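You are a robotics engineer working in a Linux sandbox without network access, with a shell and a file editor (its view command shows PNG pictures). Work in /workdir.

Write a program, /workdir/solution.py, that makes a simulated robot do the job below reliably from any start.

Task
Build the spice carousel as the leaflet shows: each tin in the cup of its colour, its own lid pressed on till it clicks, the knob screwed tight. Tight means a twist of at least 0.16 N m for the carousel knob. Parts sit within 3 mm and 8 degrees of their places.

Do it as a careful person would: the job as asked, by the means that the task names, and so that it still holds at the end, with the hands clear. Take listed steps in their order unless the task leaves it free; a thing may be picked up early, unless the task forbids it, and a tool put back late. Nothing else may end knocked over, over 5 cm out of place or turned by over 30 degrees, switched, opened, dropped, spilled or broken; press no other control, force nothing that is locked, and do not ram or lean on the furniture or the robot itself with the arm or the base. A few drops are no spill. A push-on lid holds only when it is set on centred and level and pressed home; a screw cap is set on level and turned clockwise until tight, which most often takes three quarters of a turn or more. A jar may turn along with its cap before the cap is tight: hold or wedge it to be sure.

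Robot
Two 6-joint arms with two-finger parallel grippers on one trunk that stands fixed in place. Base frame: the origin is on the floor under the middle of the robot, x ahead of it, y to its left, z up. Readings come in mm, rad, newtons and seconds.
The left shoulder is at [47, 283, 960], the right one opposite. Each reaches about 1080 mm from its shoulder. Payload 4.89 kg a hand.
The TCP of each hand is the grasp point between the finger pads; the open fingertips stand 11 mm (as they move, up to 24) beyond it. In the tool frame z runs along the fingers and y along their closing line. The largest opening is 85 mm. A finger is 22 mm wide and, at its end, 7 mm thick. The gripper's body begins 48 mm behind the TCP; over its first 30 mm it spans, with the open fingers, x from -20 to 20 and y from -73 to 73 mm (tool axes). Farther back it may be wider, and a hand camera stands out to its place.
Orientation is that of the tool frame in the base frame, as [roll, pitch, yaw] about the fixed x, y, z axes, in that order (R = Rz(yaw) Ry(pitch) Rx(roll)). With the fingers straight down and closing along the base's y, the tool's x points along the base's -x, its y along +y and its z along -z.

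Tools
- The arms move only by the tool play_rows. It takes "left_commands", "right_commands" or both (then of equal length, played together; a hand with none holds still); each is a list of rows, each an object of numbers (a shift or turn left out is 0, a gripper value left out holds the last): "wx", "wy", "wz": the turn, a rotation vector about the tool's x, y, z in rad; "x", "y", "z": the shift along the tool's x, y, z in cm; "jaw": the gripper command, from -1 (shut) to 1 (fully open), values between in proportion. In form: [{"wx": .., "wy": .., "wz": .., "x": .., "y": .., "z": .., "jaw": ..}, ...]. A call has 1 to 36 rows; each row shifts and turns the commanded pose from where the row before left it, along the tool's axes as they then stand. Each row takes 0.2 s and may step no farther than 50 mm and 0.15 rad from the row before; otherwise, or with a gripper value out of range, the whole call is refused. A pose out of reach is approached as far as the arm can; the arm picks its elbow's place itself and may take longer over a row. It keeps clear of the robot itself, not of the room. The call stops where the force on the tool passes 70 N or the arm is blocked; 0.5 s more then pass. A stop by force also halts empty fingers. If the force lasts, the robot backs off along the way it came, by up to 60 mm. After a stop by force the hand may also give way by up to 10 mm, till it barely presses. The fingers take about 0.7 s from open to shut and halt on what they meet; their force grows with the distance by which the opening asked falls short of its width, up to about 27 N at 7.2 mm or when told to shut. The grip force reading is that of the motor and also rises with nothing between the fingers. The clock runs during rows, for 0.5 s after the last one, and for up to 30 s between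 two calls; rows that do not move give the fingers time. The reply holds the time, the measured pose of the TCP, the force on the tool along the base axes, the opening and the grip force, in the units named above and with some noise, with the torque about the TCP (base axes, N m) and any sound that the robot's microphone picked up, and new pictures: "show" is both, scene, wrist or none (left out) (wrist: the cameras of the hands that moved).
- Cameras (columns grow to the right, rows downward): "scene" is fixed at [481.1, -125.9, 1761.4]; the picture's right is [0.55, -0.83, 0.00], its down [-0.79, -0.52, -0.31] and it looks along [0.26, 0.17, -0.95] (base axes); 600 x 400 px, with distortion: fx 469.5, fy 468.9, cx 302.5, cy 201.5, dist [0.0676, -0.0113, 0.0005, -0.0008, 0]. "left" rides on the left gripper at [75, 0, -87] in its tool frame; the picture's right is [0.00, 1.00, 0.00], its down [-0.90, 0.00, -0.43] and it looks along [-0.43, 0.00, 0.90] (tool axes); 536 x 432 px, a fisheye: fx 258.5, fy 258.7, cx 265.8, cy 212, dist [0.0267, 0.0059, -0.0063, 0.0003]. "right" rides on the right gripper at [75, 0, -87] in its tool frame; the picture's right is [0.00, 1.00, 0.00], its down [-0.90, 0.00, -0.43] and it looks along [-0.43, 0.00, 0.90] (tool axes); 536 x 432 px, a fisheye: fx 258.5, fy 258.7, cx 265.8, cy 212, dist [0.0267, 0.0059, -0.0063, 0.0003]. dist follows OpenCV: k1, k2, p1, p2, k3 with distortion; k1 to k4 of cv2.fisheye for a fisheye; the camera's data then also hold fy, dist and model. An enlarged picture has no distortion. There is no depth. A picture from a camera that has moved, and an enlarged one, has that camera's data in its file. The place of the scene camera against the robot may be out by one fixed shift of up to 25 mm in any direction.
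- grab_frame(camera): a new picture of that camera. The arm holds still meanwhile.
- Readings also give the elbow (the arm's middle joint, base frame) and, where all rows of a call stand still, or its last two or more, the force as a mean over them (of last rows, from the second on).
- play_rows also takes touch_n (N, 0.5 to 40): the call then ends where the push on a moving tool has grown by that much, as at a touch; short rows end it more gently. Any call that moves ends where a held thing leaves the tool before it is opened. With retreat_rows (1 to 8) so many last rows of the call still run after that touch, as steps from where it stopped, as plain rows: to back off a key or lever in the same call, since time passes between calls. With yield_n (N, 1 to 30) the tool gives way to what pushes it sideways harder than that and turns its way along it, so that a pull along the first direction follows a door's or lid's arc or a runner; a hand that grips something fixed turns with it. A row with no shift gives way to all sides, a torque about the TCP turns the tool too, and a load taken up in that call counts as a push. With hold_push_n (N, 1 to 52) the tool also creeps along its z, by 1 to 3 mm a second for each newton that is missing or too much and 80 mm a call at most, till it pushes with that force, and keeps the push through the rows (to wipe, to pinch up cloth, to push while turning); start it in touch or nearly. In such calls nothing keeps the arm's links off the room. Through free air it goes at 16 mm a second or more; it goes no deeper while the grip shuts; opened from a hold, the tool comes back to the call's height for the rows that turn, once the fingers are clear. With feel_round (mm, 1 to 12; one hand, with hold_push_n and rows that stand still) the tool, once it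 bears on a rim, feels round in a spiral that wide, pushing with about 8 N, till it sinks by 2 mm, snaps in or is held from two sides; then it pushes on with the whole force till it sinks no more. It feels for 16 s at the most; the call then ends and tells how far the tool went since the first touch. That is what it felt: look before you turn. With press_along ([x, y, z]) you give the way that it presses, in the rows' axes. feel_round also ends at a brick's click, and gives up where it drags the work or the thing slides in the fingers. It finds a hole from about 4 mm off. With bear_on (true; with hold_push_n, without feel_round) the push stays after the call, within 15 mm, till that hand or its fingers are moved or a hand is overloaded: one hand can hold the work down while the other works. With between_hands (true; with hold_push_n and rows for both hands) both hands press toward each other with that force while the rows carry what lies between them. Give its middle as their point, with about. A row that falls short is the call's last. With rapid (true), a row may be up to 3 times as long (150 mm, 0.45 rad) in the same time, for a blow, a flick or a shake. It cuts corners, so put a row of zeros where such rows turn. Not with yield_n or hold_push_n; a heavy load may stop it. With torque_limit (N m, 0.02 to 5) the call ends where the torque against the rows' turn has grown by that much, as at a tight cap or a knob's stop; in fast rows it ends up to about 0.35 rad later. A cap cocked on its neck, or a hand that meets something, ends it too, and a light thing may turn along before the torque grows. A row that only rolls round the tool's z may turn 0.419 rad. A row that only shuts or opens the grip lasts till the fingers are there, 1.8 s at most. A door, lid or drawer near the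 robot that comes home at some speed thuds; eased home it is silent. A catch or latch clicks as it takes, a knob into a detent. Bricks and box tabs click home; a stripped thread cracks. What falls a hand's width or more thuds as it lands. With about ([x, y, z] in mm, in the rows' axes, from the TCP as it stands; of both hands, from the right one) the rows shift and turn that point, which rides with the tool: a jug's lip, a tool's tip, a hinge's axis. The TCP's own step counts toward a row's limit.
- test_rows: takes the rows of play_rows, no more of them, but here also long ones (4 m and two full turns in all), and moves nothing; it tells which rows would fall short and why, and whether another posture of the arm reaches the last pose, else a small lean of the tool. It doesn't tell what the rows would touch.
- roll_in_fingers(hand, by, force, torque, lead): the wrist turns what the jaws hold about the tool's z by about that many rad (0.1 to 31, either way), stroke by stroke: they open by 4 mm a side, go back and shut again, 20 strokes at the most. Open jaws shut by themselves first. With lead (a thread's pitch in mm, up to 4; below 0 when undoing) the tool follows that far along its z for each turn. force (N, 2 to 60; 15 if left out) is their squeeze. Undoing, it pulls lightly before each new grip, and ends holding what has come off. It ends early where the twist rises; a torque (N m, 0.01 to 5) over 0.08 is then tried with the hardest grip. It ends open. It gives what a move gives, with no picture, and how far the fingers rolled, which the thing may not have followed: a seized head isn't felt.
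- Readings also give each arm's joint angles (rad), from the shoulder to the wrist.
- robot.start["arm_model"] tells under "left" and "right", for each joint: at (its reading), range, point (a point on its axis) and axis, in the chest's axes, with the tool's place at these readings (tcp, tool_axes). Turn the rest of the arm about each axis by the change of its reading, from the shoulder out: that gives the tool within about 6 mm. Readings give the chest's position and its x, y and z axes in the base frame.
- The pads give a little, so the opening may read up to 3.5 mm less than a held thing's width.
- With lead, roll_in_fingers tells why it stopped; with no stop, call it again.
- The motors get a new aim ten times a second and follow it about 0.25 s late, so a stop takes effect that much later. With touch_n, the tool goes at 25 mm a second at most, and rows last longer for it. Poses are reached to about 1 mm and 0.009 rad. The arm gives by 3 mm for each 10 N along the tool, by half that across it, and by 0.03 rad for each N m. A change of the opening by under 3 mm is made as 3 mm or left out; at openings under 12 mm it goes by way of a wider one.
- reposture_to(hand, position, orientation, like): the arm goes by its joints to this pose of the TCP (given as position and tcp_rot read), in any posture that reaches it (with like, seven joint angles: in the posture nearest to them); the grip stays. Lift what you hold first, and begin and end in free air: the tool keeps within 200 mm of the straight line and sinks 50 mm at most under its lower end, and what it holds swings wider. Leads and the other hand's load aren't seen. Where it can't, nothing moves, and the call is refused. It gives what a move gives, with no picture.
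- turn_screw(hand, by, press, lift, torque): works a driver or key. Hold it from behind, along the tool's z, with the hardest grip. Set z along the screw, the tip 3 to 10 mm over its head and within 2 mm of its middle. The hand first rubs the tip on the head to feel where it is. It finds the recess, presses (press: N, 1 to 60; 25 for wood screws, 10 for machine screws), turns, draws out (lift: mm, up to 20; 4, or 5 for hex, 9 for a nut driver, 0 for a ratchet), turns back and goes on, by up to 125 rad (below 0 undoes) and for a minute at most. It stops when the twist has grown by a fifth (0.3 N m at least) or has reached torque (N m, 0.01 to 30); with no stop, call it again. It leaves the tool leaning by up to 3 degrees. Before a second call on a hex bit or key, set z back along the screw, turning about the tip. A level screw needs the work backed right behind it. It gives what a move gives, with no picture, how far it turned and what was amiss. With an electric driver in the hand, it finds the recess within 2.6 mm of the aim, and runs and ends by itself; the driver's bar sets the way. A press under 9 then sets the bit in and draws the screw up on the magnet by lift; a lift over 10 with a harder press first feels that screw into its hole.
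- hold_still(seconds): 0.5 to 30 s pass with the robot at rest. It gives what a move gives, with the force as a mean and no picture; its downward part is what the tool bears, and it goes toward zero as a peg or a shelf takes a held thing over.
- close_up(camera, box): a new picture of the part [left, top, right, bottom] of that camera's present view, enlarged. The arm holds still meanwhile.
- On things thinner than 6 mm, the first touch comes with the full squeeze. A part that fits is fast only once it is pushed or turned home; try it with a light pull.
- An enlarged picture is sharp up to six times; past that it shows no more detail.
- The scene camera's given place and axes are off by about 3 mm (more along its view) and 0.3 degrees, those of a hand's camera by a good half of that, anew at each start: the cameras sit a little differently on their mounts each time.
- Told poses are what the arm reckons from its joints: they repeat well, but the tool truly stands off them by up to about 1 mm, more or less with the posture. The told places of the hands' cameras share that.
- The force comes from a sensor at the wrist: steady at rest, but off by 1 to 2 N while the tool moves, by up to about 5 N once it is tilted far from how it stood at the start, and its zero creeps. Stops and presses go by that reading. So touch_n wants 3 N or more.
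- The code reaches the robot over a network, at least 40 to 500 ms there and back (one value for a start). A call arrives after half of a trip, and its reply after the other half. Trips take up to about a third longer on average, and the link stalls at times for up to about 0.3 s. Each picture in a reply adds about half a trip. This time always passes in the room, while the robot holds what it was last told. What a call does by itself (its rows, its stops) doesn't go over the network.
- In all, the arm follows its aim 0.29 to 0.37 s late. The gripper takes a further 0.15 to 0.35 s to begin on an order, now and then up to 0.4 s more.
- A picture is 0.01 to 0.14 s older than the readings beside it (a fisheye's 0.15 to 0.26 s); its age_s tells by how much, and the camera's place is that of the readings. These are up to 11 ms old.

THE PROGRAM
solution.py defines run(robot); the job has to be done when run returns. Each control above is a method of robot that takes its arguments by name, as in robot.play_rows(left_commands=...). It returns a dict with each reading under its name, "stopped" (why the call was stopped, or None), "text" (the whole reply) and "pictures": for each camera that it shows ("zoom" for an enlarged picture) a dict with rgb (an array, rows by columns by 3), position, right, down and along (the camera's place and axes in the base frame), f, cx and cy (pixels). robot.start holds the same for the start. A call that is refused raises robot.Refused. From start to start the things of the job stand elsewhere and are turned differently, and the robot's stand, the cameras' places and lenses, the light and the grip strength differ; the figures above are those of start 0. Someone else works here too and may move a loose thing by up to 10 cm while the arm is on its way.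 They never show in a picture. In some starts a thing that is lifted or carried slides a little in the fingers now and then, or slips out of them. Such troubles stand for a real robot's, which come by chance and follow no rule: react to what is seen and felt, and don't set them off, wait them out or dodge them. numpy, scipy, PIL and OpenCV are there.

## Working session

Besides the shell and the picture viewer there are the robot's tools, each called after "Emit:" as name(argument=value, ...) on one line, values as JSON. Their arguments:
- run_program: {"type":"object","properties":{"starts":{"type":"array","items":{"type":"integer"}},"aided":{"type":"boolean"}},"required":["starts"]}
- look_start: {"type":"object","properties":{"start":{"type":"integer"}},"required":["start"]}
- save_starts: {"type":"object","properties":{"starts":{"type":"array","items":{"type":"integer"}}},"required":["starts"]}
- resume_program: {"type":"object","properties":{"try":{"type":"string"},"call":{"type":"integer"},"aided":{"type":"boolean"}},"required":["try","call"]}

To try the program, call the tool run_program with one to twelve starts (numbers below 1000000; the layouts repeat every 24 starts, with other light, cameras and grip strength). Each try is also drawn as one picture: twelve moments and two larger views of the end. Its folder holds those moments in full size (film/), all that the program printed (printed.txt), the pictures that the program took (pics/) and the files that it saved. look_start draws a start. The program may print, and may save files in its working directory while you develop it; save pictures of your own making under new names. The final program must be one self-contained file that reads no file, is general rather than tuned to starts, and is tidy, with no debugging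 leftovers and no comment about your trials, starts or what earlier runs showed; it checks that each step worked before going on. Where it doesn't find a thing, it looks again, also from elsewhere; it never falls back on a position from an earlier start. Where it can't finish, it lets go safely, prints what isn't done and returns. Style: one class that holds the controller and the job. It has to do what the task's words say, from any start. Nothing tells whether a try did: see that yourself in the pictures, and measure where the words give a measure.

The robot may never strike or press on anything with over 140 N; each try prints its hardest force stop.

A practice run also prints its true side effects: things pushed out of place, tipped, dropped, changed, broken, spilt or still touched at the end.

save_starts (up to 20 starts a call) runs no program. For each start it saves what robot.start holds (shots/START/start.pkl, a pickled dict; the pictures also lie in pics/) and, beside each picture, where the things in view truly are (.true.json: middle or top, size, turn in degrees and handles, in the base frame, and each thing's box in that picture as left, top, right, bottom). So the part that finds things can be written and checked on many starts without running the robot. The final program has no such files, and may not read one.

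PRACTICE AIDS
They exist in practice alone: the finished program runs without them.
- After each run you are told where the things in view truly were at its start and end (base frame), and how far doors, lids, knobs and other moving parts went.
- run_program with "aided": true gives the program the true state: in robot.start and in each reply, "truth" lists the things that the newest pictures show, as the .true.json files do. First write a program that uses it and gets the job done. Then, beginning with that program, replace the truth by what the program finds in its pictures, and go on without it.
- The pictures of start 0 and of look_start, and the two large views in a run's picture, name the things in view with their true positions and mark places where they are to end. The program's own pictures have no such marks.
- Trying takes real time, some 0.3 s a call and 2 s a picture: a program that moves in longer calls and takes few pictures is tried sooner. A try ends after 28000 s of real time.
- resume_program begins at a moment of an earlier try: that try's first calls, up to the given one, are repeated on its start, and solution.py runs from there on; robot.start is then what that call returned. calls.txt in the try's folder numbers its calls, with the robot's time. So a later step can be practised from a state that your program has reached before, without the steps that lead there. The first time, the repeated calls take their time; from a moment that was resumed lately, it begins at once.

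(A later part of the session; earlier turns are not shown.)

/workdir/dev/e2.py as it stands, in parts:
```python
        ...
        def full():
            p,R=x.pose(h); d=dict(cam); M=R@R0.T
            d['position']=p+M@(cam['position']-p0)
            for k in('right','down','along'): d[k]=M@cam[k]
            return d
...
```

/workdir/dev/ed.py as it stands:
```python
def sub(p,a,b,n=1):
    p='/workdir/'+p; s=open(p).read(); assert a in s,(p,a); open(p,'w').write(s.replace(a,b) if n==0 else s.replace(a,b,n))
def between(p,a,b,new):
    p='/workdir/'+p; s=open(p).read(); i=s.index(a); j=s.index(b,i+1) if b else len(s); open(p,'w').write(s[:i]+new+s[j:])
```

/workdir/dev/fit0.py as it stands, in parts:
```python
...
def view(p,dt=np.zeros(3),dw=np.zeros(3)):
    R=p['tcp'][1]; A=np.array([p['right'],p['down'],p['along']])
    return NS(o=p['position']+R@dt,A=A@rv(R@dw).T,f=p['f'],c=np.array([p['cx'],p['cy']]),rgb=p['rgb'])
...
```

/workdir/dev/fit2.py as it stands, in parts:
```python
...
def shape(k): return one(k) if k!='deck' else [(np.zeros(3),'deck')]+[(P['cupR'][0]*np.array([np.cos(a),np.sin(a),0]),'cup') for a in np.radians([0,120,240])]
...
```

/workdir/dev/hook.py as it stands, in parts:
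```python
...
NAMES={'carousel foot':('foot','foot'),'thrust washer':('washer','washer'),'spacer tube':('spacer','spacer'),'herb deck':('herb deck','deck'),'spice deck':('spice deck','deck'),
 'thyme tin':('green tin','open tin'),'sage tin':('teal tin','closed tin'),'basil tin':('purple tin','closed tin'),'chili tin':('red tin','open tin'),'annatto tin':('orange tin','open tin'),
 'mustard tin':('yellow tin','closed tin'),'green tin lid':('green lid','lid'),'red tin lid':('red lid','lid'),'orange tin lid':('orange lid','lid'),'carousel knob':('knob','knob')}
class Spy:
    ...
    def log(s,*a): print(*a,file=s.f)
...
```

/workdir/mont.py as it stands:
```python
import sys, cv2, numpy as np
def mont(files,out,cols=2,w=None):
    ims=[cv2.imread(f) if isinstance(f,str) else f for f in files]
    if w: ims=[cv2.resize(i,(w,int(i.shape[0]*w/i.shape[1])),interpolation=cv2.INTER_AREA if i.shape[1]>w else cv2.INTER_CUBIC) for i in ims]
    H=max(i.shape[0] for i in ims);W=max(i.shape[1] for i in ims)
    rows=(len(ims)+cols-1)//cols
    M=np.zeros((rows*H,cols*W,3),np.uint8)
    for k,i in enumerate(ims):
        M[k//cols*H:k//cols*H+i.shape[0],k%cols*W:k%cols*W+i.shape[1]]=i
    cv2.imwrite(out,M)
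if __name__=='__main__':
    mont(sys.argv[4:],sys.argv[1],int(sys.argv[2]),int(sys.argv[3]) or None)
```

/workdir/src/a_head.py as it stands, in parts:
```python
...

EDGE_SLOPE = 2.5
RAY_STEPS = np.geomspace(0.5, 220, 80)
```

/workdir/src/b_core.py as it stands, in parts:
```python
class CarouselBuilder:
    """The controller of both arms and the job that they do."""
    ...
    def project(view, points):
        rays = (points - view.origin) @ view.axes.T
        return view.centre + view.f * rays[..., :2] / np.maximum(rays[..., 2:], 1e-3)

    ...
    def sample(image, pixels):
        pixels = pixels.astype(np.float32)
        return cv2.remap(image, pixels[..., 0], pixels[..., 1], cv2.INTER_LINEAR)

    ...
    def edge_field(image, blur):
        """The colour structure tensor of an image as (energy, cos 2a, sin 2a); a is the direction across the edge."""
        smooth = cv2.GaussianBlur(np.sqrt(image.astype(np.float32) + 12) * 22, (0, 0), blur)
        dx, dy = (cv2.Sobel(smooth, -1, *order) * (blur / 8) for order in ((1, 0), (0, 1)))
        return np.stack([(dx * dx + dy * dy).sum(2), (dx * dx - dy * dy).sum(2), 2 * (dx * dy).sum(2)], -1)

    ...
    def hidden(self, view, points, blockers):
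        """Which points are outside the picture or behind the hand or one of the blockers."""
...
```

Emit:
run_program(starts=[24,25,26,27,28,29,30,31,32,33,34,35], aided=true)

```text
start 24: the program ran to its end; ended at 57 s after 37 calls; force stops 0; side effects: none; picture: runs/020_start24/film.png
truly, at the start (base frame, mm): carousel foot middle [836.0, 12.0, 816.0], turned -63.0 degrees; thrust washer middle [767.0, -80.0, 744.0], turned 124.0 degrees; spacer tube middle [587.0, -71.0, 765.0], turned -125.0 degrees; herb deck middle [864.0, -204.0, 755.0], turned -139.0 degrees; thyme tin middle [782.0, 363.0, 764.0], turned -147.0 degrees; sage tin middle [625.0, 6.0, 766.0], turned -45.0 degrees; basil tin middle [681.0, -73.0, 766.0], turned -126.0 degrees; spice deck middle [867.0, 238.0, 755.0], turned -70.0 degrees; chili tin middle [721.0, 154.0, 764.0], turned 87.0 degrees; annatto tin middle [676.0, 403.0, 764.0], turned 84.0 degrees; mustard tin middle [696.0, -203.0, 766.0], turned 144.0 degrees; green tin lid middle [645.0, 126.0, 746.0], turned -141.0 degrees; red tin lid middle [654.0, 289.0, 746.0], turned -61.0 degrees; orange tin lid middle [585.0, 172.0, 746.0], turned -133.0 degrees; carousel knob middle [628.0, -140.0, 754.0], turned -107.0 degrees; thumb nut middle [665.0, 490.0, 751.0], turned -91.0 degrees
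truly, at the end (base frame, mm): carousel foot middle [836.0, 12.0, 816.0], turned -63.0 degrees; thrust washer middle [767.0, -80.0, 744.0], turned 124.0 degrees; spacer tube middle [587.0, -71.0, 765.0], turned -125.0 degrees; herb deck middle [864.0, -204.0, 755.0], turned -139.0 degrees; thyme tin middle [782.0, 363.0, 764.0], turned -147.0 degrees; sage tin middle [625.0, 6.0, 766.0], turned -45.0 degrees; basil tin middle [681.0, -73.0, 766.0], turned -126.0 degrees; spice deck middle [867.0, 238.0, 755.0], turned -70.0 degrees; chili tin middle [721.0, 154.0, 764.0], turned 87.0 degrees; annatto tin middle [676.0, 403.0, 764.0], turned 84.0 degrees; mustard tin middle [696.0, -203.0, 766.0], turned 144.0 degrees; green tin lid middle [645.0, 126.0, 746.0], turned -141.0 degrees; red tin lid middle [654.0, 289.0, 746.0], turned -61.0 degrees; orange tin lid middle [585.0, 172.0, 746.0], turned -133.0 degrees; carousel knob middle [628.0, -140.0, 754.0], turned -107.0 degrees; tea towel middle [827.0, -630.0, 917.0], its own corners [[710.0, -796.0, 915.0], [715.0, -794.0, 917.0], [714.0, -787.0, 918.0], [714.0, -782.0, 920.0]], 27% lying open
[0.86, 0.95]

start 25: the program ran to its end; ended at 59 s after 37 calls; force stops 0; side effects: none; picture: runs/020_start25/film.png
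truly, at the start (base frame, mm): carousel foot middle [903.0, 10.0, 816.0], turned -91.0 degrees; thrust washer middle [722.0, -106.0, 744.0], turned -96.0 degrees; spacer tube middle [685.0, -172.0, 765.0], turned 62.0 degrees; herb deck middle [940.0, -206.0, 755.0], turned 46.0 degrees; thyme tin middle [863.0, 367.0, 764.0], turned 17.0 degrees; sage tin middle [769.0, -202.0, 766.0], turned 122.0 degrees; basil tin middle [685.0, 46.0, 766.0], turned 132.0 degrees; spice deck middle [936.0, 227.0, 755.0], turned -76.0 degrees; chili tin middle [740.0, 130.0, 764.0], turned -134.0 degrees; annatto tin middle [809.0, 308.0, 764.0], turned 95.0 degrees; mustard tin middle [655.0, -234.0, 766.0], turned 164.0 degrees; green tin lid middle [731.0, 274.0, 746.0], turned 33.0 degrees; red tin lid middle [775.0, 404.0, 746.0], turned -97.0 degrees; orange tin lid middle [674.0, 221.0, 746.0], turned -180.0 degrees; carousel knob middle [790.0, -105.0, 754.0], turned 145.0 degrees; thumb nut middle [735.0, 490.0, 751.0], turned -91.0 degrees
truly, at the end (base frame, mm): carousel foot middle [903.0, 10.0, 816.0], turned -91.0 degrees; thrust washer middle [722.0, -106.0, 744.0], turned -96.0 degrees; spacer tube middle [685.0, -172.0, 765.0], turned 62.0 degrees; herb deck middle [940.0, -206.0, 755.0], turned 46.0 degrees; thyme tin middle [863.0, 367.0, 764.0], turned 17.0 degrees; sage tin middle [769.0, -202.0, 766.0], turned 122.0 degrees; basil tin middle [685.0, 46.0, 766.0], turned 132.0 degrees; spice deck middle [936.0, 227.0, 755.0], turned -76.0 degrees; chili tin middle [740.0, 130.0, 764.0], turned -134.0 degrees; annatto tin middle [809.0, 308.0, 764.0], turned 95.0 degrees; mustard tin middle [655.0, -234.0, 766.0], turned 164.0 degrees; green tin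 lid middle [731.0, 274.0, 746.0], turned 33.0 degrees; red tin lid middle [775.0, 404.0, 746.0], turned -97.0 degrees; orange tin lid middle [674.0, 221.0, 746.0], turned -180.0 degrees; carousel knob middle [790.0, -105.0, 754.0], turned 145.0 degrees; tea towel middle [897.0, -630.0, 917.0], its own corners [[781.0, -795.0, 915.0], [786.0, -794.0, 917.0], [784.0, -787.0, 918.0], [785.0, -782.0, 920.0]], 27% lying open
[0.9, 0.92]

start 26: the program ran to its end; ended at 59 s after 37 calls; force stops 0; side effects: none; picture: runs/020_start26/film.png
truly, at the start (base frame, mm): carousel foot middle [894.0, 103.0, 816.0], turned -77.0 degrees; thrust washer middle [716.0, -48.0, 744.0], turned -48.0 degrees; spacer tube middle [691.0, -111.0, 765.0], turned 172.0 degrees; herb deck middle [930.0, -113.0, 755.0], turned -76.0 degrees; thyme tin middle [769.0, 433.0, 764.0], turned -94.0 degrees; sage tin middle [795.0, -186.0, 766.0], turned -63.0 degrees; basil tin middle [828.0, -12.0, 766.0], turned 139.0 degrees; spice deck middle [936.0, 297.0, 755.0], turned -76.0 degrees; chili tin middle [694.0, 161.0, 764.0], turned 41.0 degrees; annatto tin middle [838.0, 390.0, 764.0], turned -42.0 degrees; mustard tin middle [793.0, -91.0, 766.0], turned -91.0 degrees; green tin lid middle [775.0, 234.0, 746.0], turned 123.0 degrees; red tin lid middle [681.0, 512.0, 746.0], turned 48.0 degrees; orange tin lid middle [721.0, 41.0, 746.0], turned -17.0 degrees; carousel knob middle [706.0, -175.0, 754.0], turned 36.0 degrees; thumb nut middle [735.0, 561.0, 751.0], turned -91.0 degrees
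truly, at the end (base frame, mm): carousel foot middle [894.0, 103.0, 816.0], turned -77.0 degrees; thrust washer middle [716.0, -48.0, 744.0], turned -48.0 degrees; spacer tube middle [691.0, -111.0, 765.0], turned 172.0 degrees; herb deck middle [930.0, -113.0, 755.0], turned -76.0 degrees; thyme tin middle [769.0, 433.0, 764.0], turned -94.0 degrees; sage tin middle [795.0, -186.0, 766.0], turned -63.0 degrees; basil tin middle [828.0, -12.0, 766.0], turned 139.0 degrees; spice deck middle [936.0, 297.0, 755.0], turned -76.0 degrees; chili tin middle [694.0, 161.0, 764.0], turned 41.0 degrees; annatto tin middle [838.0, 390.0, 764.0], turned -42.0 degrees; mustard tin middle [793.0, -91.0, 766.0], turned -91.0 degrees; green tin lid middle [775.0, 234.0, 746.0], turned 123.0 degrees; red tin lid middle [681.0, 512.0, 746.0], turned 48.0 degrees; orange tin lid middle [721.0, 41.0, 746.0], turned -17.0 degrees; carousel knob middle [706.0, -175.0, 754.0], turned 36.0 degrees; tea towel middle [897.0, -560.0, 917.0], its own corners [[781.0, -725.0, 915.0], [785.0, -723.0, 917.0], [784.0, -716.0, 918.0], [785.0, -711.0, 920.0]], 27% lying open
[0.87, 0.95]

start 27: the program ran to its end; ended at 63 s after 37 calls; force stops 0; side effects: none; picture: runs/020_start27/film.png
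truly, at the start (base frame, mm): carousel foot middle [903.0, 93.0, 816.0], turned -91.0 degrees; thrust washer middle [718.0, -51.0, 744.0], turned -44.0 degrees; spacer tube middle [694.0, -94.0, 765.0], turned -139.0 degrees; herb deck middle [930.0, -113.0, 755.0], turned -76.0 degrees; thyme tin middle [703.0, 221.0, 764.0], turned -63.0 degrees; sage tin middle [770.0, -180.0, 766.0], turned -99.0 degrees; basil tin middle [777.0, 17.0, 766.0], turned 13.0 degrees; spice deck middle [918.0, 307.0, 755.0], turned -61.0 degrees; chili tin middle [716.0, 61.0, 764.0], turned -35.0 degrees; annatto tin middle [750.0, 342.0, 764.0], turned 37.0 degrees; mustard tin middle [799.0, -87.0, 766.0], turned -76.0 degrees; green tin lid middle [670.0, 140.0, 746.0], turned 89.0 degrees; red tin lid middle [698.0, 434.0, 746.0], turned -41.0 degrees; orange tin lid middle [796.0, 243.0, 746.0], turned -130.0 degrees; carousel knob middle [697.0, -154.0, 754.0], turned 47.0 degrees; thumb nut middle [736.0, 560.0, 751.0], turned -91.0 degrees
truly, at the end (base frame, mm): carousel foot middle [903.0, 93.0, 816.0], turned -91.0 degrees; thrust washer middle [718.0, -51.0, 744.0], turned -44.0 degrees; spacer tube middle [694.0, -94.0, 765.0], turned -139.0 degrees; herb deck middle [930.0, -113.0, 755.0], turned -76.0 degrees; thyme tin middle [703.0, 221.0, 764.0], turned -63.0 degrees; sage tin middle [770.0, -180.0, 766.0], turned -99.0 degrees; basil tin middle [777.0, 17.0, 766.0], turned 13.0 degrees; spice deck middle [918.0, 307.0, 755.0], turned -61.0 degrees; chili tin middle [716.0, 61.0, 764.0], turned -35.0 degrees; annatto tin middle [750.0, 342.0, 764.0], turned 37.0 degrees; mustard tin middle [799.0, -87.0, 766.0], turned -76.0 degrees; green tin lid middle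 [670.0, 140.0, 746.0], turned 89.0 degrees; red tin lid middle [698.0, 434.0, 746.0], turned -41.0 degrees; orange tin lid middle [796.0, 243.0, 746.0], turned -130.0 degrees; carousel knob middle [697.0, -154.0, 754.0], turned 47.0 degrees; tea towel middle [897.0, -560.0, 917.0], its own corners [[781.0, -725.0, 915.0], [785.0, -723.0, 917.0], [784.0, -716.0, 918.0], [784.0, -712.0, 920.0]], 27% lying open
[0.86, 0.93]

start 28: the program ran to its end; ended at 67 s after 37 calls; force stops 0; side effects: none; picture: runs/020_start28/film.png
truly, at the start (base frame, mm): carousel foot middle [848.0, -13.0, 816.0], turned -93.0 degrees; thrust washer middle [743.0, -92.0, 744.0], turned -33.0 degrees; spacer tube middle [719.0, 14.0, 765.0], turned -75.0 degrees; herb deck middle [895.0, -219.0, 755.0], turned -76.0 degrees; thyme tin middle [699.0, 226.0, 764.0], turned -3.0 degrees; sage tin middle [793.0, -330.0, 766.0], turned 18.0 degrees; basil tin middle [679.0, -27.0, 766.0], turned -124.0 degrees; spice deck middle [898.0, 184.0, 755.0], turned -60.0 degrees; chili tin middle [770.0, -154.0, 764.0], turned 45.0 degrees; annatto tin middle [836.0, 329.0, 764.0], turned 142.0 degrees; mustard tin middle [715.0, -251.0, 766.0], turned -97.0 degrees; green tin lid middle [625.0, 39.0, 746.0], turned 176.0 degrees; red tin lid middle [707.0, 92.0, 746.0], turned -125.0 degrees; orange tin lid middle [656.0, 150.0, 746.0], turned -48.0 degrees; carousel knob middle [635.0, -294.0, 754.0], turned -121.0 degrees; thumb nut middle [700.0, 454.0, 751.0], turned -91.0 degrees
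truly, at the end (base frame, mm): carousel foot middle [848.0, -13.0, 816.0], turned -93.0 degrees; thrust washer middle [743.0, -92.0, 744.0], turned -33.0 degrees; spacer tube middle [719.0, 14.0, 765.0], turned -75.0 degrees; herb deck middle [895.0, -219.0, 755.0], turned -76.0 degrees; thyme tin middle [699.0, 226.0, 764.0], turned -3.0 degrees; sage tin middle [793.0, -330.0, 766.0], turned 18.0 degrees; basil tin middle [679.0, -27.0, 766.0], turned -124.0 degrees; spice deck middle [898.0, 184.0, 755.0], turned -60.0 degrees; chili tin middle [770.0, -154.0, 764.0], turned 45.0 degrees; annatto tin middle [836.0, 329.0, 764.0], turned 142.0 degrees; mustard tin middle [715.0, -251.0, 766.0], turned -97.0 degrees; green tin lid middle [625.0, 39.0, 746.0], turned 176.0 degrees; red tin lid middle [707.0, 92.0, 746.0], turned -125.0 degrees; orange tin lid middle [656.0, 150.0, 746.0], turned -48.0 degrees; carousel knob middle [635.0, -294.0, 754.0], turned -121.0 degrees; tea towel middle [862.0, -666.0, 917.0], its own corners [[745.0, -831.0, 915.0], [750.0, -829.0, 917.0], [749.0, -823.0, 918.0], [749.0, -818.0, 920.0]], 27% lying open
[0.91, 0.92]

start 29: the program ran to its end; ended at 61 s after 37 calls; force stops 0; side effects: none; picture: runs/020_start29/film.png
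truly, at the start (base frame, mm): carousel foot middle [928.0, -31.0, 816.0], turned -95.0 degrees; thrust washer middle [790.0, 15.0, 744.0], turned -160.0 degrees; spacer tube middle [737.0, -307.0, 765.0], turned -19.0 degrees; herb deck middle [943.0, -256.0, 755.0], turned 131.0 degrees; thyme tin middle [819.0, 193.0, 764.0], turned -83.0 degrees; sage tin middle [824.0, -311.0, 766.0], turned -113.0 degrees; basil tin middle [758.0, -66.0, 766.0], turned 84.0 degrees; spice deck middle [972.0, 191.0, 755.0], turned -76.0 degrees; chili tin middle [714.0, -152.0, 764.0], turned -90.0 degrees; annatto tin middle [917.0, 344.0, 764.0], turned 49.0 degrees; mustard tin middle [859.0, -156.0, 766.0], turned -31.0 degrees; green tin lid middle [848.0, 96.0, 746.0], turned 44.0 degrees; red tin lid middle [748.0, 260.0, 746.0], turned -91.0 degrees; orange tin lid middle [797.0, 361.0, 746.0], turned -174.0 degrees; carousel knob middle [767.0, -247.0, 754.0], turned 154.0 degrees; thumb nut middle [771.0, 454.0, 751.0], turned -91.0 degrees
truly, at the end (base frame, mm): carousel foot middle [928.0, -31.0, 816.0], turned -95.0 degrees; thrust washer middle [790.0, 15.0, 744.0], turned -160.0 degrees; spacer tube middle [737.0, -307.0, 765.0], turned -19.0 degrees; herb deck middle [943.0, -256.0, 755.0], turned 131.0 degrees; thyme tin middle [819.0, 193.0, 764.0], turned -83.0 degrees; sage tin middle [824.0, -311.0, 766.0], turned -113.0 degrees; basil tin middle [758.0, -66.0, 766.0], turned 84.0 degrees; spice deck middle [972.0, 191.0, 755.0], turned -76.0 degrees; chili tin middle [714.0, -152.0, 764.0], turned -90.0 degrees; annatto tin middle [917.0, 344.0, 764.0], turned 49.0 degrees; mustard tin middle [859.0, -156.0, 766.0], turned -31.0 degrees; green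 tin lid middle [848.0, 96.0, 746.0], turned 44.0 degrees; red tin lid middle [748.0, 260.0, 746.0], turned -91.0 degrees; orange tin lid middle [797.0, 361.0, 746.0], turned -174.0 degrees; carousel knob middle [767.0, -247.0, 754.0], turned 154.0 degrees; tea towel middle [933.0, -666.0, 917.0], its own corners [[816.0, -831.0, 915.0], [821.0, -829.0, 917.0], [820.0, -823.0, 918.0], [820.0, -818.0, 920.0]], 27% lying open
[0.86, 0.9]

start 30: the program ran to its end; ended at 51 s after 37 calls; force stops 0; side effects: none; picture: runs/020_start30/film.png
truly, at the start (base frame, mm): carousel foot middle [880.0, -50.0, 816.0], turned -136.0 degrees; thrust washer middle [738.0, -120.0, 744.0], turned 104.0 degrees; spacer tube middle [781.0, -287.0, 765.0], turned -135.0 degrees; herb deck middle [1001.0, -183.0, 755.0], turned -76.0 degrees; thyme tin middle [899.0, 189.0, 764.0], turned 115.0 degrees; sage tin middle [861.0, -252.0, 766.0], turned 99.0 degrees; basil tin middle [832.0, 129.0, 766.0], turned -143.0 degrees; spice deck middle [1024.0, 260.0, 755.0], turned -127.0 degrees; chili tin middle [739.0, 127.0, 764.0], turned -148.0 degrees; annatto tin middle [860.0, 273.0, 764.0], turned 118.0 degrees; mustard tin middle [803.0, -163.0, 766.0], turned 138.0 degrees; green tin lid middle [785.0, 62.0, 746.0], turned -146.0 degrees; red tin lid middle [782.0, 339.0, 746.0], turned 112.0 degrees; orange tin lid middle [799.0, 209.0, 746.0], turned -66.0 degrees; carousel knob middle [736.0, -242.0, 754.0], turned -122.0 degrees; thumb nut middle [806.0, 490.0, 751.0], turned -91.0 degrees
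truly, at the end (base frame, mm): carousel foot middle [880.0, -50.0, 816.0], turned -136.0 degrees; thrust washer middle [738.0, -120.0, 744.0], turned 104.0 degrees; spacer tube middle [781.0, -287.0, 765.0], turned -135.0 degrees; herb deck middle [1001.0, -183.0, 755.0], turned -76.0 degrees; thyme tin middle [899.0, 189.0, 764.0], turned 115.0 degrees; sage tin middle [861.0, -252.0, 766.0], turned 99.0 degrees; basil tin middle [832.0, 129.0, 766.0], turned -143.0 degrees; spice deck middle [1024.0, 260.0, 755.0], turned -127.0 degrees; chili tin middle [739.0, 127.0, 764.0], turned -148.0 degrees; annatto tin middle [860.0, 273.0, 764.0], turned 118.0 degrees; mustard tin middle [803.0, -163.0, 766.0], turned 138.0 degrees; green tin lid middle [785.0, 62.0, 746.0], turned -146.0 degrees; red tin lid middle [782.0, 339.0, 746.0], turned 112.0 degrees; orange tin lid middle [799.0, 209.0, 746.0], turned -66.0 degrees; carousel knob middle [736.0, -242.0, 754.0], turned -122.0 degrees; tea towel middle [968.0, -630.0, 917.0], its own corners [[851.0, -796.0, 915.0], [856.0, -794.0, 917.0], [855.0, -787.0, 918.0], [855.0, -782.0, 920.0]], 27% lying open
[0.88, 0.91]

start 31: the program ran to its end; ended at 51 s after 37 calls; force stops 0; side effects: none; picture: runs/020_start31/film.png
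truly, at the start (base frame, mm): carousel foot middle [868.0, -13.0, 816.0], turned -91.0 degrees; thrust washer middle [714.0, -121.0, 744.0], turned -50.0 degrees; spacer tube middle [663.0, 231.0, 765.0], turned -62.0 degrees; herb deck middle [895.0, -219.0, 755.0], turned -76.0 degrees; thyme tin middle [761.0, 358.0, 764.0], turned 115.0 degrees; sage tin middle [740.0, -272.0, 766.0], turned -28.0 degrees; basil tin middle [676.0, -51.0, 766.0], turned -60.0 degrees; spice deck middle [827.0, 187.0, 755.0], turned -62.0 degrees; chili tin middle [633.0, 38.0, 764.0], turned 6.0 degrees; annatto tin middle [726.0, 273.0, 764.0], turned -168.0 degrees; mustard tin middle [788.0, -131.0, 766.0], turned 126.0 degrees; green tin lid middle [696.0, 81.0, 746.0], turned -121.0 degrees; red tin lid middle [672.0, 392.0, 746.0], turned -117.0 degrees; orange tin lid middle [729.0, 15.0, 746.0], turned 44.0 degrees; carousel knob middle [682.0, -332.0, 754.0], turned 163.0 degrees; thumb nut middle [700.0, 454.0, 751.0], turned -91.0 degrees
truly, at the end (base frame, mm): carousel foot middle [868.0, -13.0, 816.0], turned -91.0 degrees; thrust washer middle [714.0, -121.0, 744.0], turned -50.0 degrees; spacer tube middle [663.0, 231.0, 765.0], turned -62.0 degrees; herb deck middle [895.0, -219.0, 755.0], turned -76.0 degrees; thyme tin middle [761.0, 358.0, 764.0], turned 115.0 degrees; sage tin middle [740.0, -272.0, 766.0], turned -28.0 degrees; basil tin middle [676.0, -51.0, 766.0], turned -60.0 degrees; spice deck middle [827.0, 187.0, 755.0], turned -62.0 degrees; chili tin middle [633.0, 38.0, 764.0], turned 6.0 degrees; annatto tin middle [726.0, 273.0, 764.0], turned -168.0 degrees; mustard tin middle [788.0, -131.0, 766.0], turned 126.0 degrees; green tin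 lid middle [696.0, 81.0, 746.0], turned -121.0 degrees; red tin lid middle [672.0, 392.0, 746.0], turned -117.0 degrees; orange tin lid middle [729.0, 15.0, 746.0], turned 44.0 degrees; carousel knob middle [682.0, -332.0, 754.0], turned 163.0 degrees; tea towel middle [862.0, -666.0, 917.0], its own corners [[745.0, -831.0, 915.0], [750.0, -829.0, 917.0], [749.0, -823.0, 918.0], [749.0, -818.0, 920.0]], 27% lying open
[0.89, 0.94]

start 32: the program ran to its end; ended at 58 s after 37 calls; force stops 0; side effects: none; picture: runs/020_start32/film.png
truly, at the start (base frame, mm): carousel foot middle [868.0, -13.0, 816.0], turned -91.0 degrees; thrust washer middle [653.0, -53.0, 744.0], turned 124.0 degrees; spacer tube middle [694.0, -91.0, 765.0], turned 88.0 degrees; herb deck middle [895.0, -219.0, 755.0], turned -76.0 degrees; thyme tin middle [726.0, 158.0, 764.0], turned -149.0 degrees; sage tin middle [737.0, -326.0, 766.0], turned -120.0 degrees; basil tin middle [721.0, -180.0, 766.0], turned 3.0 degrees; spice deck middle [889.0, 217.0, 755.0], turned -82.0 degrees; chili tin middle [791.0, 114.0, 764.0], turned -170.0 degrees; annatto tin middle [733.0, 294.0, 764.0], turned -169.0 degrees; mustard tin middle [676.0, -282.0, 766.0], turned 118.0 degrees; green tin lid middle [735.0, 55.0, 746.0], turned -137.0 degrees; red tin lid middle [654.0, 132.0, 746.0], turned -123.0 degrees; orange tin lid middle [643.0, 248.0, 746.0], turned -169.0 degrees; carousel knob middle [633.0, -205.0, 754.0], turned 140.0 degrees; thumb nut middle [700.0, 454.0, 751.0], turned -91.0 degrees
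truly, at the end (base frame, mm): carousel foot middle [868.0, -13.0, 816.0], turned -91.0 degrees; thrust washer middle [653.0, -53.0, 744.0], turned 124.0 degrees; spacer tube middle [694.0, -91.0, 765.0], turned 88.0 degrees; herb deck middle [895.0, -219.0, 755.0], turned -76.0 degrees; thyme tin middle [726.0, 158.0, 764.0], turned -149.0 degrees; sage tin middle [737.0, -326.0, 766.0], turned -120.0 degrees; basil tin middle [721.0, -180.0, 766.0], turned 3.0 degrees; spice deck middle [889.0, 217.0, 755.0], turned -82.0 degrees; chili tin middle [791.0, 114.0, 764.0], turned -170.0 degrees; annatto tin middle [733.0, 294.0, 764.0], turned -169.0 degrees; mustard tin middle [676.0, -282.0, 766.0], turned 118.0 degrees; green tin lid middle [735.0, 55.0, 746.0], turned -137.0 degrees; red tin lid middle [654.0, 132.0, 746.0], turned -123.0 degrees; orange tin lid middle [643.0, 248.0, 746.0], turned -169.0 degrees; carousel knob middle [633.0, -205.0, 754.0], turned 140.0 degrees; tea towel middle [862.0, -666.0, 917.0], its own corners [[745.0, -831.0, 915.0], [750.0, -829.0, 917.0], [749.0, -823.0, 918.0], [749.0, -818.0, 920.0]], 27% lying open
[0.89, 0.93]

start 33: the program ran to its end; ended at 51 s after 37 calls; force stops 0; side effects: none; picture: runs/020_start33/film.png
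truly, at the start (base frame, mm): carousel foot middle [813.0, 106.0, 816.0], turned -93.0 degrees; thrust washer middle [670.0, 76.0, 744.0], turned -106.0 degrees; spacer tube middle [681.0, -139.0, 765.0], turned -36.0 degrees; herb deck middle [859.0, -113.0, 755.0], turned -76.0 degrees; thyme tin middle [730.0, 389.0, 764.0], turned 95.0 degrees; sage tin middle [739.0, -202.0, 766.0], turned 10.0 degrees; basil tin middle [603.0, -149.0, 766.0], turned 141.0 degrees; spice deck middle [861.0, 300.0, 755.0], turned -69.0 degrees; chili tin middle [694.0, 185.0, 764.0], turned -113.0 degrees; annatto tin middle [644.0, 249.0, 764.0], turned 75.0 degrees; mustard tin middle [700.0, -26.0, 766.0], turned 174.0 degrees; green tin lid middle [610.0, 115.0, 746.0], turned 149.0 degrees; red tin lid middle [632.0, 429.0, 746.0], turned 53.0 degrees; orange tin lid middle [611.0, 350.0, 746.0], turned -137.0 degrees; carousel knob middle [639.0, -92.0, 754.0], turned -39.0 degrees; thumb nut middle [665.0, 560.0, 751.0], turned -91.0 degrees
truly, at the end (base frame, mm): carousel foot middle [813.0, 106.0, 816.0], turned -93.0 degrees; thrust washer middle [670.0, 76.0, 744.0], turned -106.0 degrees; spacer tube middle [681.0, -139.0, 765.0], turned -36.0 degrees; herb deck middle [859.0, -113.0, 755.0], turned -76.0 degrees; thyme tin middle [730.0, 389.0, 764.0], turned 95.0 degrees; sage tin middle [739.0, -202.0, 766.0], turned 10.0 degrees; basil tin middle [603.0, -149.0, 766.0], turned 141.0 degrees; spice deck middle [861.0, 300.0, 755.0], turned -69.0 degrees; chili tin middle [694.0, 185.0, 764.0], turned -113.0 degrees; annatto tin middle [644.0, 249.0, 764.0], turned 75.0 degrees; mustard tin middle [700.0, -26.0, 766.0], turned 174.0 degrees; green tin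 lid middle [610.0, 115.0, 746.0], turned 149.0 degrees; red tin lid middle [632.0, 429.0, 746.0], turned 53.0 degrees; orange tin lid middle [611.0, 350.0, 746.0], turned -137.0 degrees; carousel knob middle [639.0, -92.0, 754.0], turned -39.0 degrees; tea towel middle [827.0, -560.0, 917.0], its own corners [[710.0, -725.0, 915.0], [715.0, -723.0, 917.0], [714.0, -716.0, 918.0], [714.0, -712.0, 920.0]], 27% lying open
[0.94, 0.95]

start 34: the program ran to its end; ended at 53 s after 37 calls; force stops 0; side effects: none; picture: runs/020_start34/film.png
truly, at the start (base frame, mm): carousel foot middle [836.0, 65.0, 816.0], turned -85.0 degrees; thrust washer middle [748.0, -197.0, 744.0], turned -58.0 degrees; spacer tube middle [635.0, -40.0, 765.0], turned -14.0 degrees; herb deck middle [911.0, -190.0, 755.0], turned 137.0 degrees; thyme tin middle [789.0, 401.0, 764.0], turned -144.0 degrees; sage tin middle [686.0, -105.0, 766.0], turned -10.0 degrees; basil tin middle [715.0, -17.0, 766.0], turned 81.0 degrees; spice deck middle [891.0, 274.0, 755.0], turned -61.0 degrees; chili tin middle [655.0, 335.0, 764.0], turned -57.0 degrees; annatto tin middle [733.0, 167.0, 764.0], turned -149.0 degrees; mustard tin middle [815.0, -92.0, 766.0], turned -98.0 degrees; green tin lid middle [670.0, 122.0, 746.0], turned 6.0 degrees; red tin lid middle [644.0, 440.0, 746.0], turned 43.0 degrees; orange tin lid middle [659.0, 240.0, 746.0], turned 31.0 degrees; carousel knob middle [646.0, -177.0, 754.0], turned -72.0 degrees; thumb nut middle [700.0, 525.0, 751.0], turned -91.0 degrees
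truly, at the end (base frame, mm): carousel foot middle [836.0, 65.0, 816.0], turned -85.0 degrees; thrust washer middle [748.0, -197.0, 744.0], turned -58.0 degrees; spacer tube middle [635.0, -40.0, 765.0], turned -14.0 degrees; herb deck middle [911.0, -190.0, 755.0], turned 137.0 degrees; thyme tin middle [789.0, 401.0, 764.0], turned -144.0 degrees; sage tin middle [686.0, -105.0, 766.0], turned -10.0 degrees; basil tin middle [715.0, -17.0, 766.0], turned 81.0 degrees; spice deck middle [891.0, 274.0, 755.0], turned -61.0 degrees; chili tin middle [655.0, 335.0, 764.0], turned -57.0 degrees; annatto tin middle [733.0, 167.0, 764.0], turned -149.0 degrees; mustard tin middle [815.0, -92.0, 766.0], turned -98.0 degrees; green tin lid middle [670.0, 122.0, 746.0], turned 6.0 degrees; red tin lid middle [644.0, 440.0, 746.0], turned 43.0 degrees; orange tin lid middle [659.0, 240.0, 746.0], turned 31.0 degrees; carousel knob middle [646.0, -177.0, 754.0], turned -72.0 degrees; tea towel middle [862.0, -595.0, 917.0], its own corners [[745.0, -760.0, 915.0], [750.0, -758.0, 917.0], [749.0, -752.0, 918.0], [749.0, -747.0, 920.0]], 27% lying open
[0.91, 0.95]

start 35: the program ran to its end; ended at 60 s after 37 calls; force stops 0; side effects: none; picture: runs/020_start35/film.png
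truly, at the start (base frame, mm): carousel foot middle [868.0, -13.0, 816.0], turned -91.0 degrees; thrust washer middle [730.0, 17.0, 744.0], turned -137.0 degrees; spacer tube middle [688.0, 89.0, 765.0], turned 175.0 degrees; herb deck middle [895.0, -219.0, 755.0], turned -76.0 degrees; thyme tin middle [720.0, 144.0, 764.0], turned -78.0 degrees; sage tin middle [719.0, -158.0, 766.0], turned 49.0 degrees; basil tin middle [676.0, -78.0, 766.0], turned 5.0 degrees; spice deck middle [901.0, 191.0, 755.0], turned -76.0 degrees; chili tin middle [774.0, 72.0, 764.0], turned -57.0 degrees; annatto tin middle [752.0, 245.0, 764.0], turned 84.0 degrees; mustard tin middle [638.0, 5.0, 766.0], turned 123.0 degrees; green tin lid middle [782.0, -113.0, 746.0], turned 26.0 degrees; red tin lid middle [789.0, 316.0, 746.0], turned 21.0 degrees; orange tin lid middle [639.0, 235.0, 746.0], turned -38.0 degrees; carousel knob middle [660.0, -305.0, 754.0], turned -15.0 degrees; thumb nut middle [700.0, 454.0, 751.0], turned -91.0 degrees
truly, at the end (base frame, mm): carousel foot middle [868.0, -13.0, 816.0], turned -91.0 degrees; thrust washer middle [730.0, 17.0, 744.0], turned -137.0 degrees; spacer tube middle [688.0, 89.0, 765.0], turned 175.0 degrees; herb deck middle [895.0, -219.0, 755.0], turned -76.0 degrees; thyme tin middle [720.0, 144.0, 764.0], turned -78.0 degrees; sage tin middle [719.0, -158.0, 766.0], turned 49.0 degrees; basil tin middle [676.0, -78.0, 766.0], turned 5.0 degrees; spice deck middle [901.0, 191.0, 755.0], turned -76.0 degrees; chili tin middle [774.0, 72.0, 764.0], turned -57.0 degrees; annatto tin middle [752.0, 245.0, 764.0], turned 84.0 degrees; mustard tin middle [638.0, 5.0, 766.0], turned 123.0 degrees; green tin lid middle [782.0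, -113.0, 746.0], turned 26.0 degrees; red tin lid middle [789.0, 316.0, 746.0], turned 21.0 degrees; orange tin lid middle [639.0, 235.0, 746.0], turned -38.0 degrees; carousel knob middle [660.0, -305.0, 754.0], turned -15.0 degrees; tea towel middle [862.0, -666.0, 917.0], its own corners [[745.0, -831.0, 915.0], [750.0, -829.0, 917.0], [749.0, -823.0, 918.0], [749.0, -818.0, 920.0]], 27% lying open
[0.92, 0.94]
```

```bash
cd /workdir && cat > dev/off.py <<'E'
import sys,pickle,time,numpy as np,cv2
sys.path[:0]=['/workdir','/workdir/dev']
import glob
src=''.join(open(f).read() for f in sorted(glob.glob('/workdir/src/[a-f]_*.py')))+open('/workdir/dev/hook.py').read()
exec(compile(src,'sol','exec'),globals())
from mont import mont
class R:
    Refused=Exception
    def __init__(s,n): s.start=pickle.load(open(f'/workdir/shots/{n%24}/start.pkl','rb'))
def load(n):
    d=pickle.load(open(glob.glob(f'/workdir/runs/*_start{n}/survey.pkl')[-1],'rb')); b=CarouselBuilder(R(n)); return b,d['views'],d['truth']
E
cat > dev/d1.py <<'E'
from off import *
ims=[]
for n,k in ((24,1),(25,2),(26,5),(29,0),(30,4),(33,7)):
    b,V,T=load(n); v=V[k]
    s=cv2.GaussianBlur(v.rgb.astype(np.float32),(0,0),1.5)+6; L=np.log(s); ch=np.stack([L[...,0]-L[...,1],L[...,2]-L[...,1]],-1)
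    E=np.sqrt(b.edge_field(v.rgb,1.2)[...,0])
    ok=(E<1.5)&(L[...,1]>np.median(L[...,1])); m=np.median(ch[ok],0); print(n,m.round(3),np.median(s[ok],0).round(),np.percentile(E,[20,50,70]).round(2))
    d=np.linalg.norm(ch-m,axis=2)
    ims+=[v.rgb[...,::-1],cv2.applyColorMap(np.clip(d*850,0,255).astype(np.uint8),cv2.COLORMAP_TURBO),cv2.applyColorMap(np.clip(E*40,0,255).astype(np.uint8),cv2.COLORMAP_TURBO)]
mont(ims,'/workdir/pics/m1.png',6,270)
E
cd dev && python3 d1.py
```

```text
24 [ 0.097 -0.233] [211. 192. 152.] [0.89 2.16 4.4 ]
25 [ 0.084 -0.202] [205. 189. 155.] [0.79 1.68 2.99]
26 [ 0.131 -0.234] [228. 201. 159.] [0.75 1.59 3.61]
29 [ 0.132 -0.199] [106.  93.  77.] [0.91 1.84 3.45]
30 [ 0.083 -0.206] [220. 201. 165.] [0.74 1.59 2.82]
33 [ 0.139 -0.259] [179. 157. 122.] [0.56 1.26 2.84]
```

View /workdir/pics/m1.png

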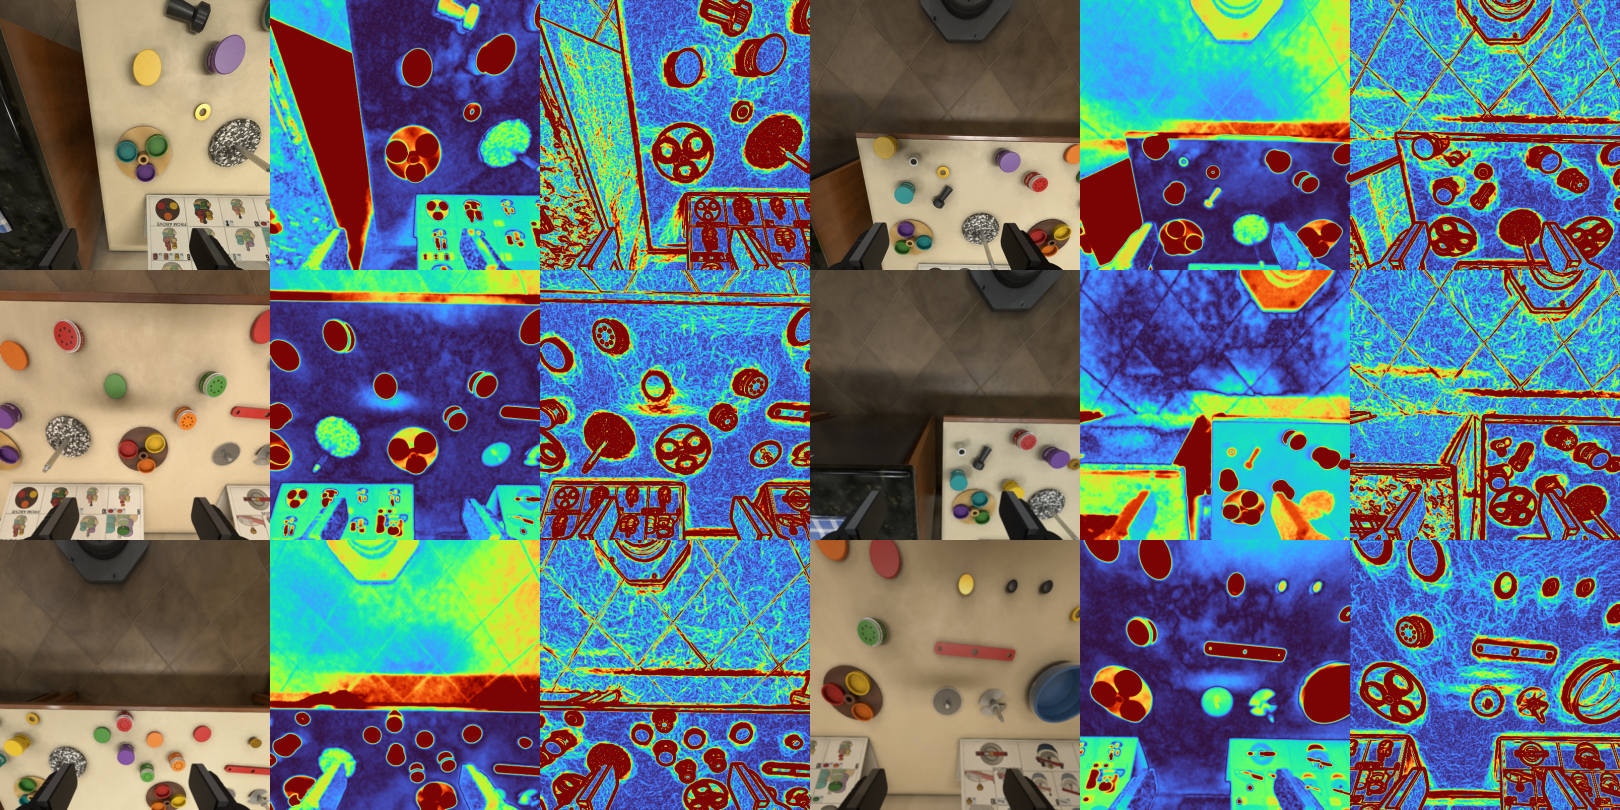

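```bash
cd /workdir && cat > src/c_find.py <<'E'

    # ---- finding things ----

    def bare_map(self, view):
        """Per pixel: 1 for the bare table, -1 for anything else and 0 where the hand is in the way."""
        tones = np.log(cv2.GaussianBlur(view.rgb.astype(np.float32), (0, 0), 1.5) + 6)
        tint, light = tones[..., ::2] - tones[..., 1:2], tones[..., 1]
        weight = np.exp(3 * (light - light.max()))
        counts, bins = np.histogramdd(tint.reshape(-1, 2), 100, [(-1, 1)] * 2, weights=weight.ravel())
        commonest = np.unravel_index(cv2.GaussianBlur(counts, (0, 0), 1).argmax(), counts.shape)
        alike = np.linalg.norm(tint - (bins[0][list(commonest)] + 0.01), axis=2) < TABLE_TINT_RANGE
        bare = alike & (light > np.average(light, weights=alike * weight) - TABLE_SHADE_RANGE)
        pixels = np.stack(np.meshgrid(*(np.linspace(0, n, 100) for n in light.shape[::-1])), -1).reshape(-1, 2)
        far = view.origin + 400 * np.c_[(pixels - view.centre) / view.f, np.ones(len(pixels))] @ view.axes
        blocked = cv2.dilate(self.hidden(view, far, []).reshape(100, 100).astype(np.float32), np.ones((3, 3)))
        return np.where(bare, 1, -1).astype(np.float32) * (cv2.resize(blocked, light.shape[::-1]) < 0.5)

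    def votes(self, views, grid, height):
        """For a grid of places at one height: the sum of what the views say, and how many of them see each place."""
        points = np.dstack([grid, np.full(grid.shape[:2], height)])
        said = np.array([self.sample(view.bare, self.project(view, points)) for view in views])
        return said.sum(0), abs(said).sum(0)

    def rough_table_height(self, views):
        """The height at which the views agree best on where the table is bare."""
        def agreement(height):
            total, count = self.votes(views, WORKSPACE[::2, ::2], height)
            return (total ** 2 - count).sum() / (count ** 2 - count).sum()
        return max(np.arange(self.table - 260, self.table + 60, 5), key=agreement)

    def map_table(self, views):
        """For each place of the workspace: how far it lies inside the bare table, and inside a thing that stands on it."""
        total, count = self.votes(views, WORKSPACE, self.table + 2)
        bare = cv2.morphologyEx((total > -0.3 * count).astype(np.uint8), cv2.MORPH_OPEN, np.ones((3, 3)))
        _, labels, stats, _ = cv2.connectedComponentsWithStats(bare)
        bare = (labels == 1 + stats[1:, cv2.CC_STAT_AREA].argmax()).astype(np.uint8)
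        top = cv2.fillConvexPoly(np.zeros_like(bare), cv2.convexHull(cv2.findNonZero(bare)), 1)
        masks = (np.pad(mask, 1) for mask in (bare, top * (1 - bare) * (count > 0.5).astype(np.uint8), top))
        return [cv2.distanceTransform(mask, cv2.DIST_L2, 5)[1:-1, 1:-1] * MAP_PITCH for mask in masks]

    @staticmethod
    def blobs(depth):
        """Discs (x, y, radius) that fill the things on the table, the largest first."""
        depth, discs = depth.copy(), []
        while depth.max() > 5:
            place, radius = WORKSPACE.reshape(-1, 2)[depth.argmax()], depth.max()
            discs.append((*place, radius))
            depth = np.minimum(depth, np.linalg.norm(WORKSPACE - place, axis=2) - radius + 2)
        return np.array(discs).reshape(-1, 3)
E
python3 - <<'E'
import sys; sys.path.insert(0,'/workdir/dev')
from ed import *
sub('src/a_head.py','EDGE_SLOPE = 2.5','''# The places in front of the robot that are searched, and how far the table's tint and shade may vary (log units).
MAP_PITCH = 3.0
WORKSPACE = np.stack(np.meshgrid(np.arange(480, 1160, MAP_PITCH), np.arange(-520, 700, MAP_PITCH)), -1)
TABLE_TINT_RANGE, TABLE_SHADE_RANGE = 0.085, 0.75

EDGE_SLOPE = 2.5''',1)
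E
cat > dev/d1.py <<'E'
from off import *
ims=[]
for n in range(24,36):
    b,V,T=load(n); V=V[:8]; b.table=800.; t=time.time()
    for v in V: v.bare=b.bare_map(v)
    t1=time.time(); z=b.rough_table_height(V); t2=time.time(); b.table=740.
    free,depth,top=b.map_table(V); D=b.blobs(depth)
    out=[]
    for name,tr in T.items():
        if name in [x[0] for x in NAMES.values()]:
            d=np.linalg.norm(D[:,:2]-tr['centre'][:2],axis=1); k=(d-D[:,2]).argmin(); out.append(f'{name[:2]+name.split()[-1][0]}:{d[k]:.0f}/{D[k,2]:.0f}')
    print(n,z,len(D),round(t1-t,1),round(t2-t1,1),' '.join(sorted(out)))
    im=np.dstack([np.clip(free*3+60*(free>0),0,255),top*0,255*(depth>0)]).astype(np.uint8)
    for x,y,r in D: cv2.circle(im,(int((x-480)/3),int((y+520)/3)),int(r/3),(0,255,0),1)
    ims.append(im)
mont(ims,'/workdir/pics/m1.png',6)
E
cd dev && python3 d1.py
```

```text
24 750.0 117 0.4 0.5 fof:3/49 grl:4/23 grt:2/20 hed:1/69 knk:6/9 orl:6/18 ort:1/21 put:0/23 rel:3/24 ret:1/22 spd:1/68 sps:8/9 tet:4/22 waw:1/17 yet:2/22
25 750.0 114 0.4 0.5 fof:1/51 grl:1/24 grt:1/20 hed:3/70 knk:2/11 orl:2/25 ort:1/22 put:2/23 rel:1/25 ret:2/20 spd:0/68 sps:46/7 tet:4/21 waw:1/17 yet:4/21
26 745.0 103 0.4 0.5 fof:1/49 grl:1/24 grt:2/21 hed:1/70 knk:10/11 orl:1/25 ort:2/22 put:3/23 rel:0/25 ret:1/22 spd:1/67 sps:66/17 tet:1/21 waw:2/17 yet:2/24
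27 750.0 102 0.4 0.5 fof:4/49 grl:1/25 grt:1/21 hed:1/70 knk:5/7 orl:1/25 ort:1/22 put:3/21 rel:3/24 ret:3/21 spd:2/66 sps:48/18 tet:1/20 waw:1/18 yet:3/23
28 750.0 122 0.4 0.5 fof:1/50 grl:5/22 grt:1/20 hed:2/70 knk:2/6 orl:1/25 ort:4/19 put:3/22 rel:1/25 ret:3/20 spd:2/66 sps:54/22 tet:6/23 waw:2/17 yet:7/25
29 745.0 122 0.4 0.5 fof:2/50 grl:2/25 grt:2/20 hed:1/69 knk:2/10 orl:2/25 ort:1/21 put:2/21 rel:1/25 ret:4/20 spd:3/66 sps:69/15 tet:21/28 waw:1/17 yet:11/23
30 750.0 70 0.4 0.5 fof:3/50 grl:1/25 grt:1/19 hed:1/69 knk:5/8 orl:2/25 ort:4/21 put:2/21 rel:2/26 ret:2/21 spd:2/69 sps:60/11 tet:16/20 waw:1/17 yet:5/23
31 750.0 114 0.4 0.5 fof:1/48 grl:3/24 grt:1/20 hed:1/69 knk:4/5 orl:1/25 ort:3/20 put:4/21 rel:3/24 ret:3/22 spd:1/67 sps:73/20 tet:9/25 waw:0/17 yet:2/22
32 750.0 113 0.4 0.5 fof:2/50 grl:1/24 grt:3/21 hed:2/70 knk:4/7 orl:1/24 ort:2/20 put:4/21 rel:1/25 ret:1/21 spd:2/68 sps:54/17 tet:11/23 waw:2/17 yet:4/22
33 745.0 111 0.4 0.5 fof:4/50 grl:1/25 grt:2/21 hed:3/69 knk:6/8 orl:1/25 ort:2/20 put:2/21 rel:2/26 ret:4/20 spd:1/66 sps:38/11 tet:4/21 waw:2/17 yet:2/23
34 745.0 101 0.4 0.5 fof:2/50 grl:1/25 grt:0/21 hed:1/70 knk:15/15 orl:3/24 ort:1/21 put:2/22 rel:3/25 ret:3/22 spd:1/67 sps:84/21 tet:1/21 waw:1/17 yet:2/23
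35 750.0 122 0.3 0.4 fof:3/49 grl:3/24 grt:3/21 hed:1/70 knk:4/8 orl:4/23 ort:1/20 put:1/21 rel:3/24 ret:1/21 spd:1/67 sps:61/21 tet:2/20 waw:1/17 yet:2/22
```

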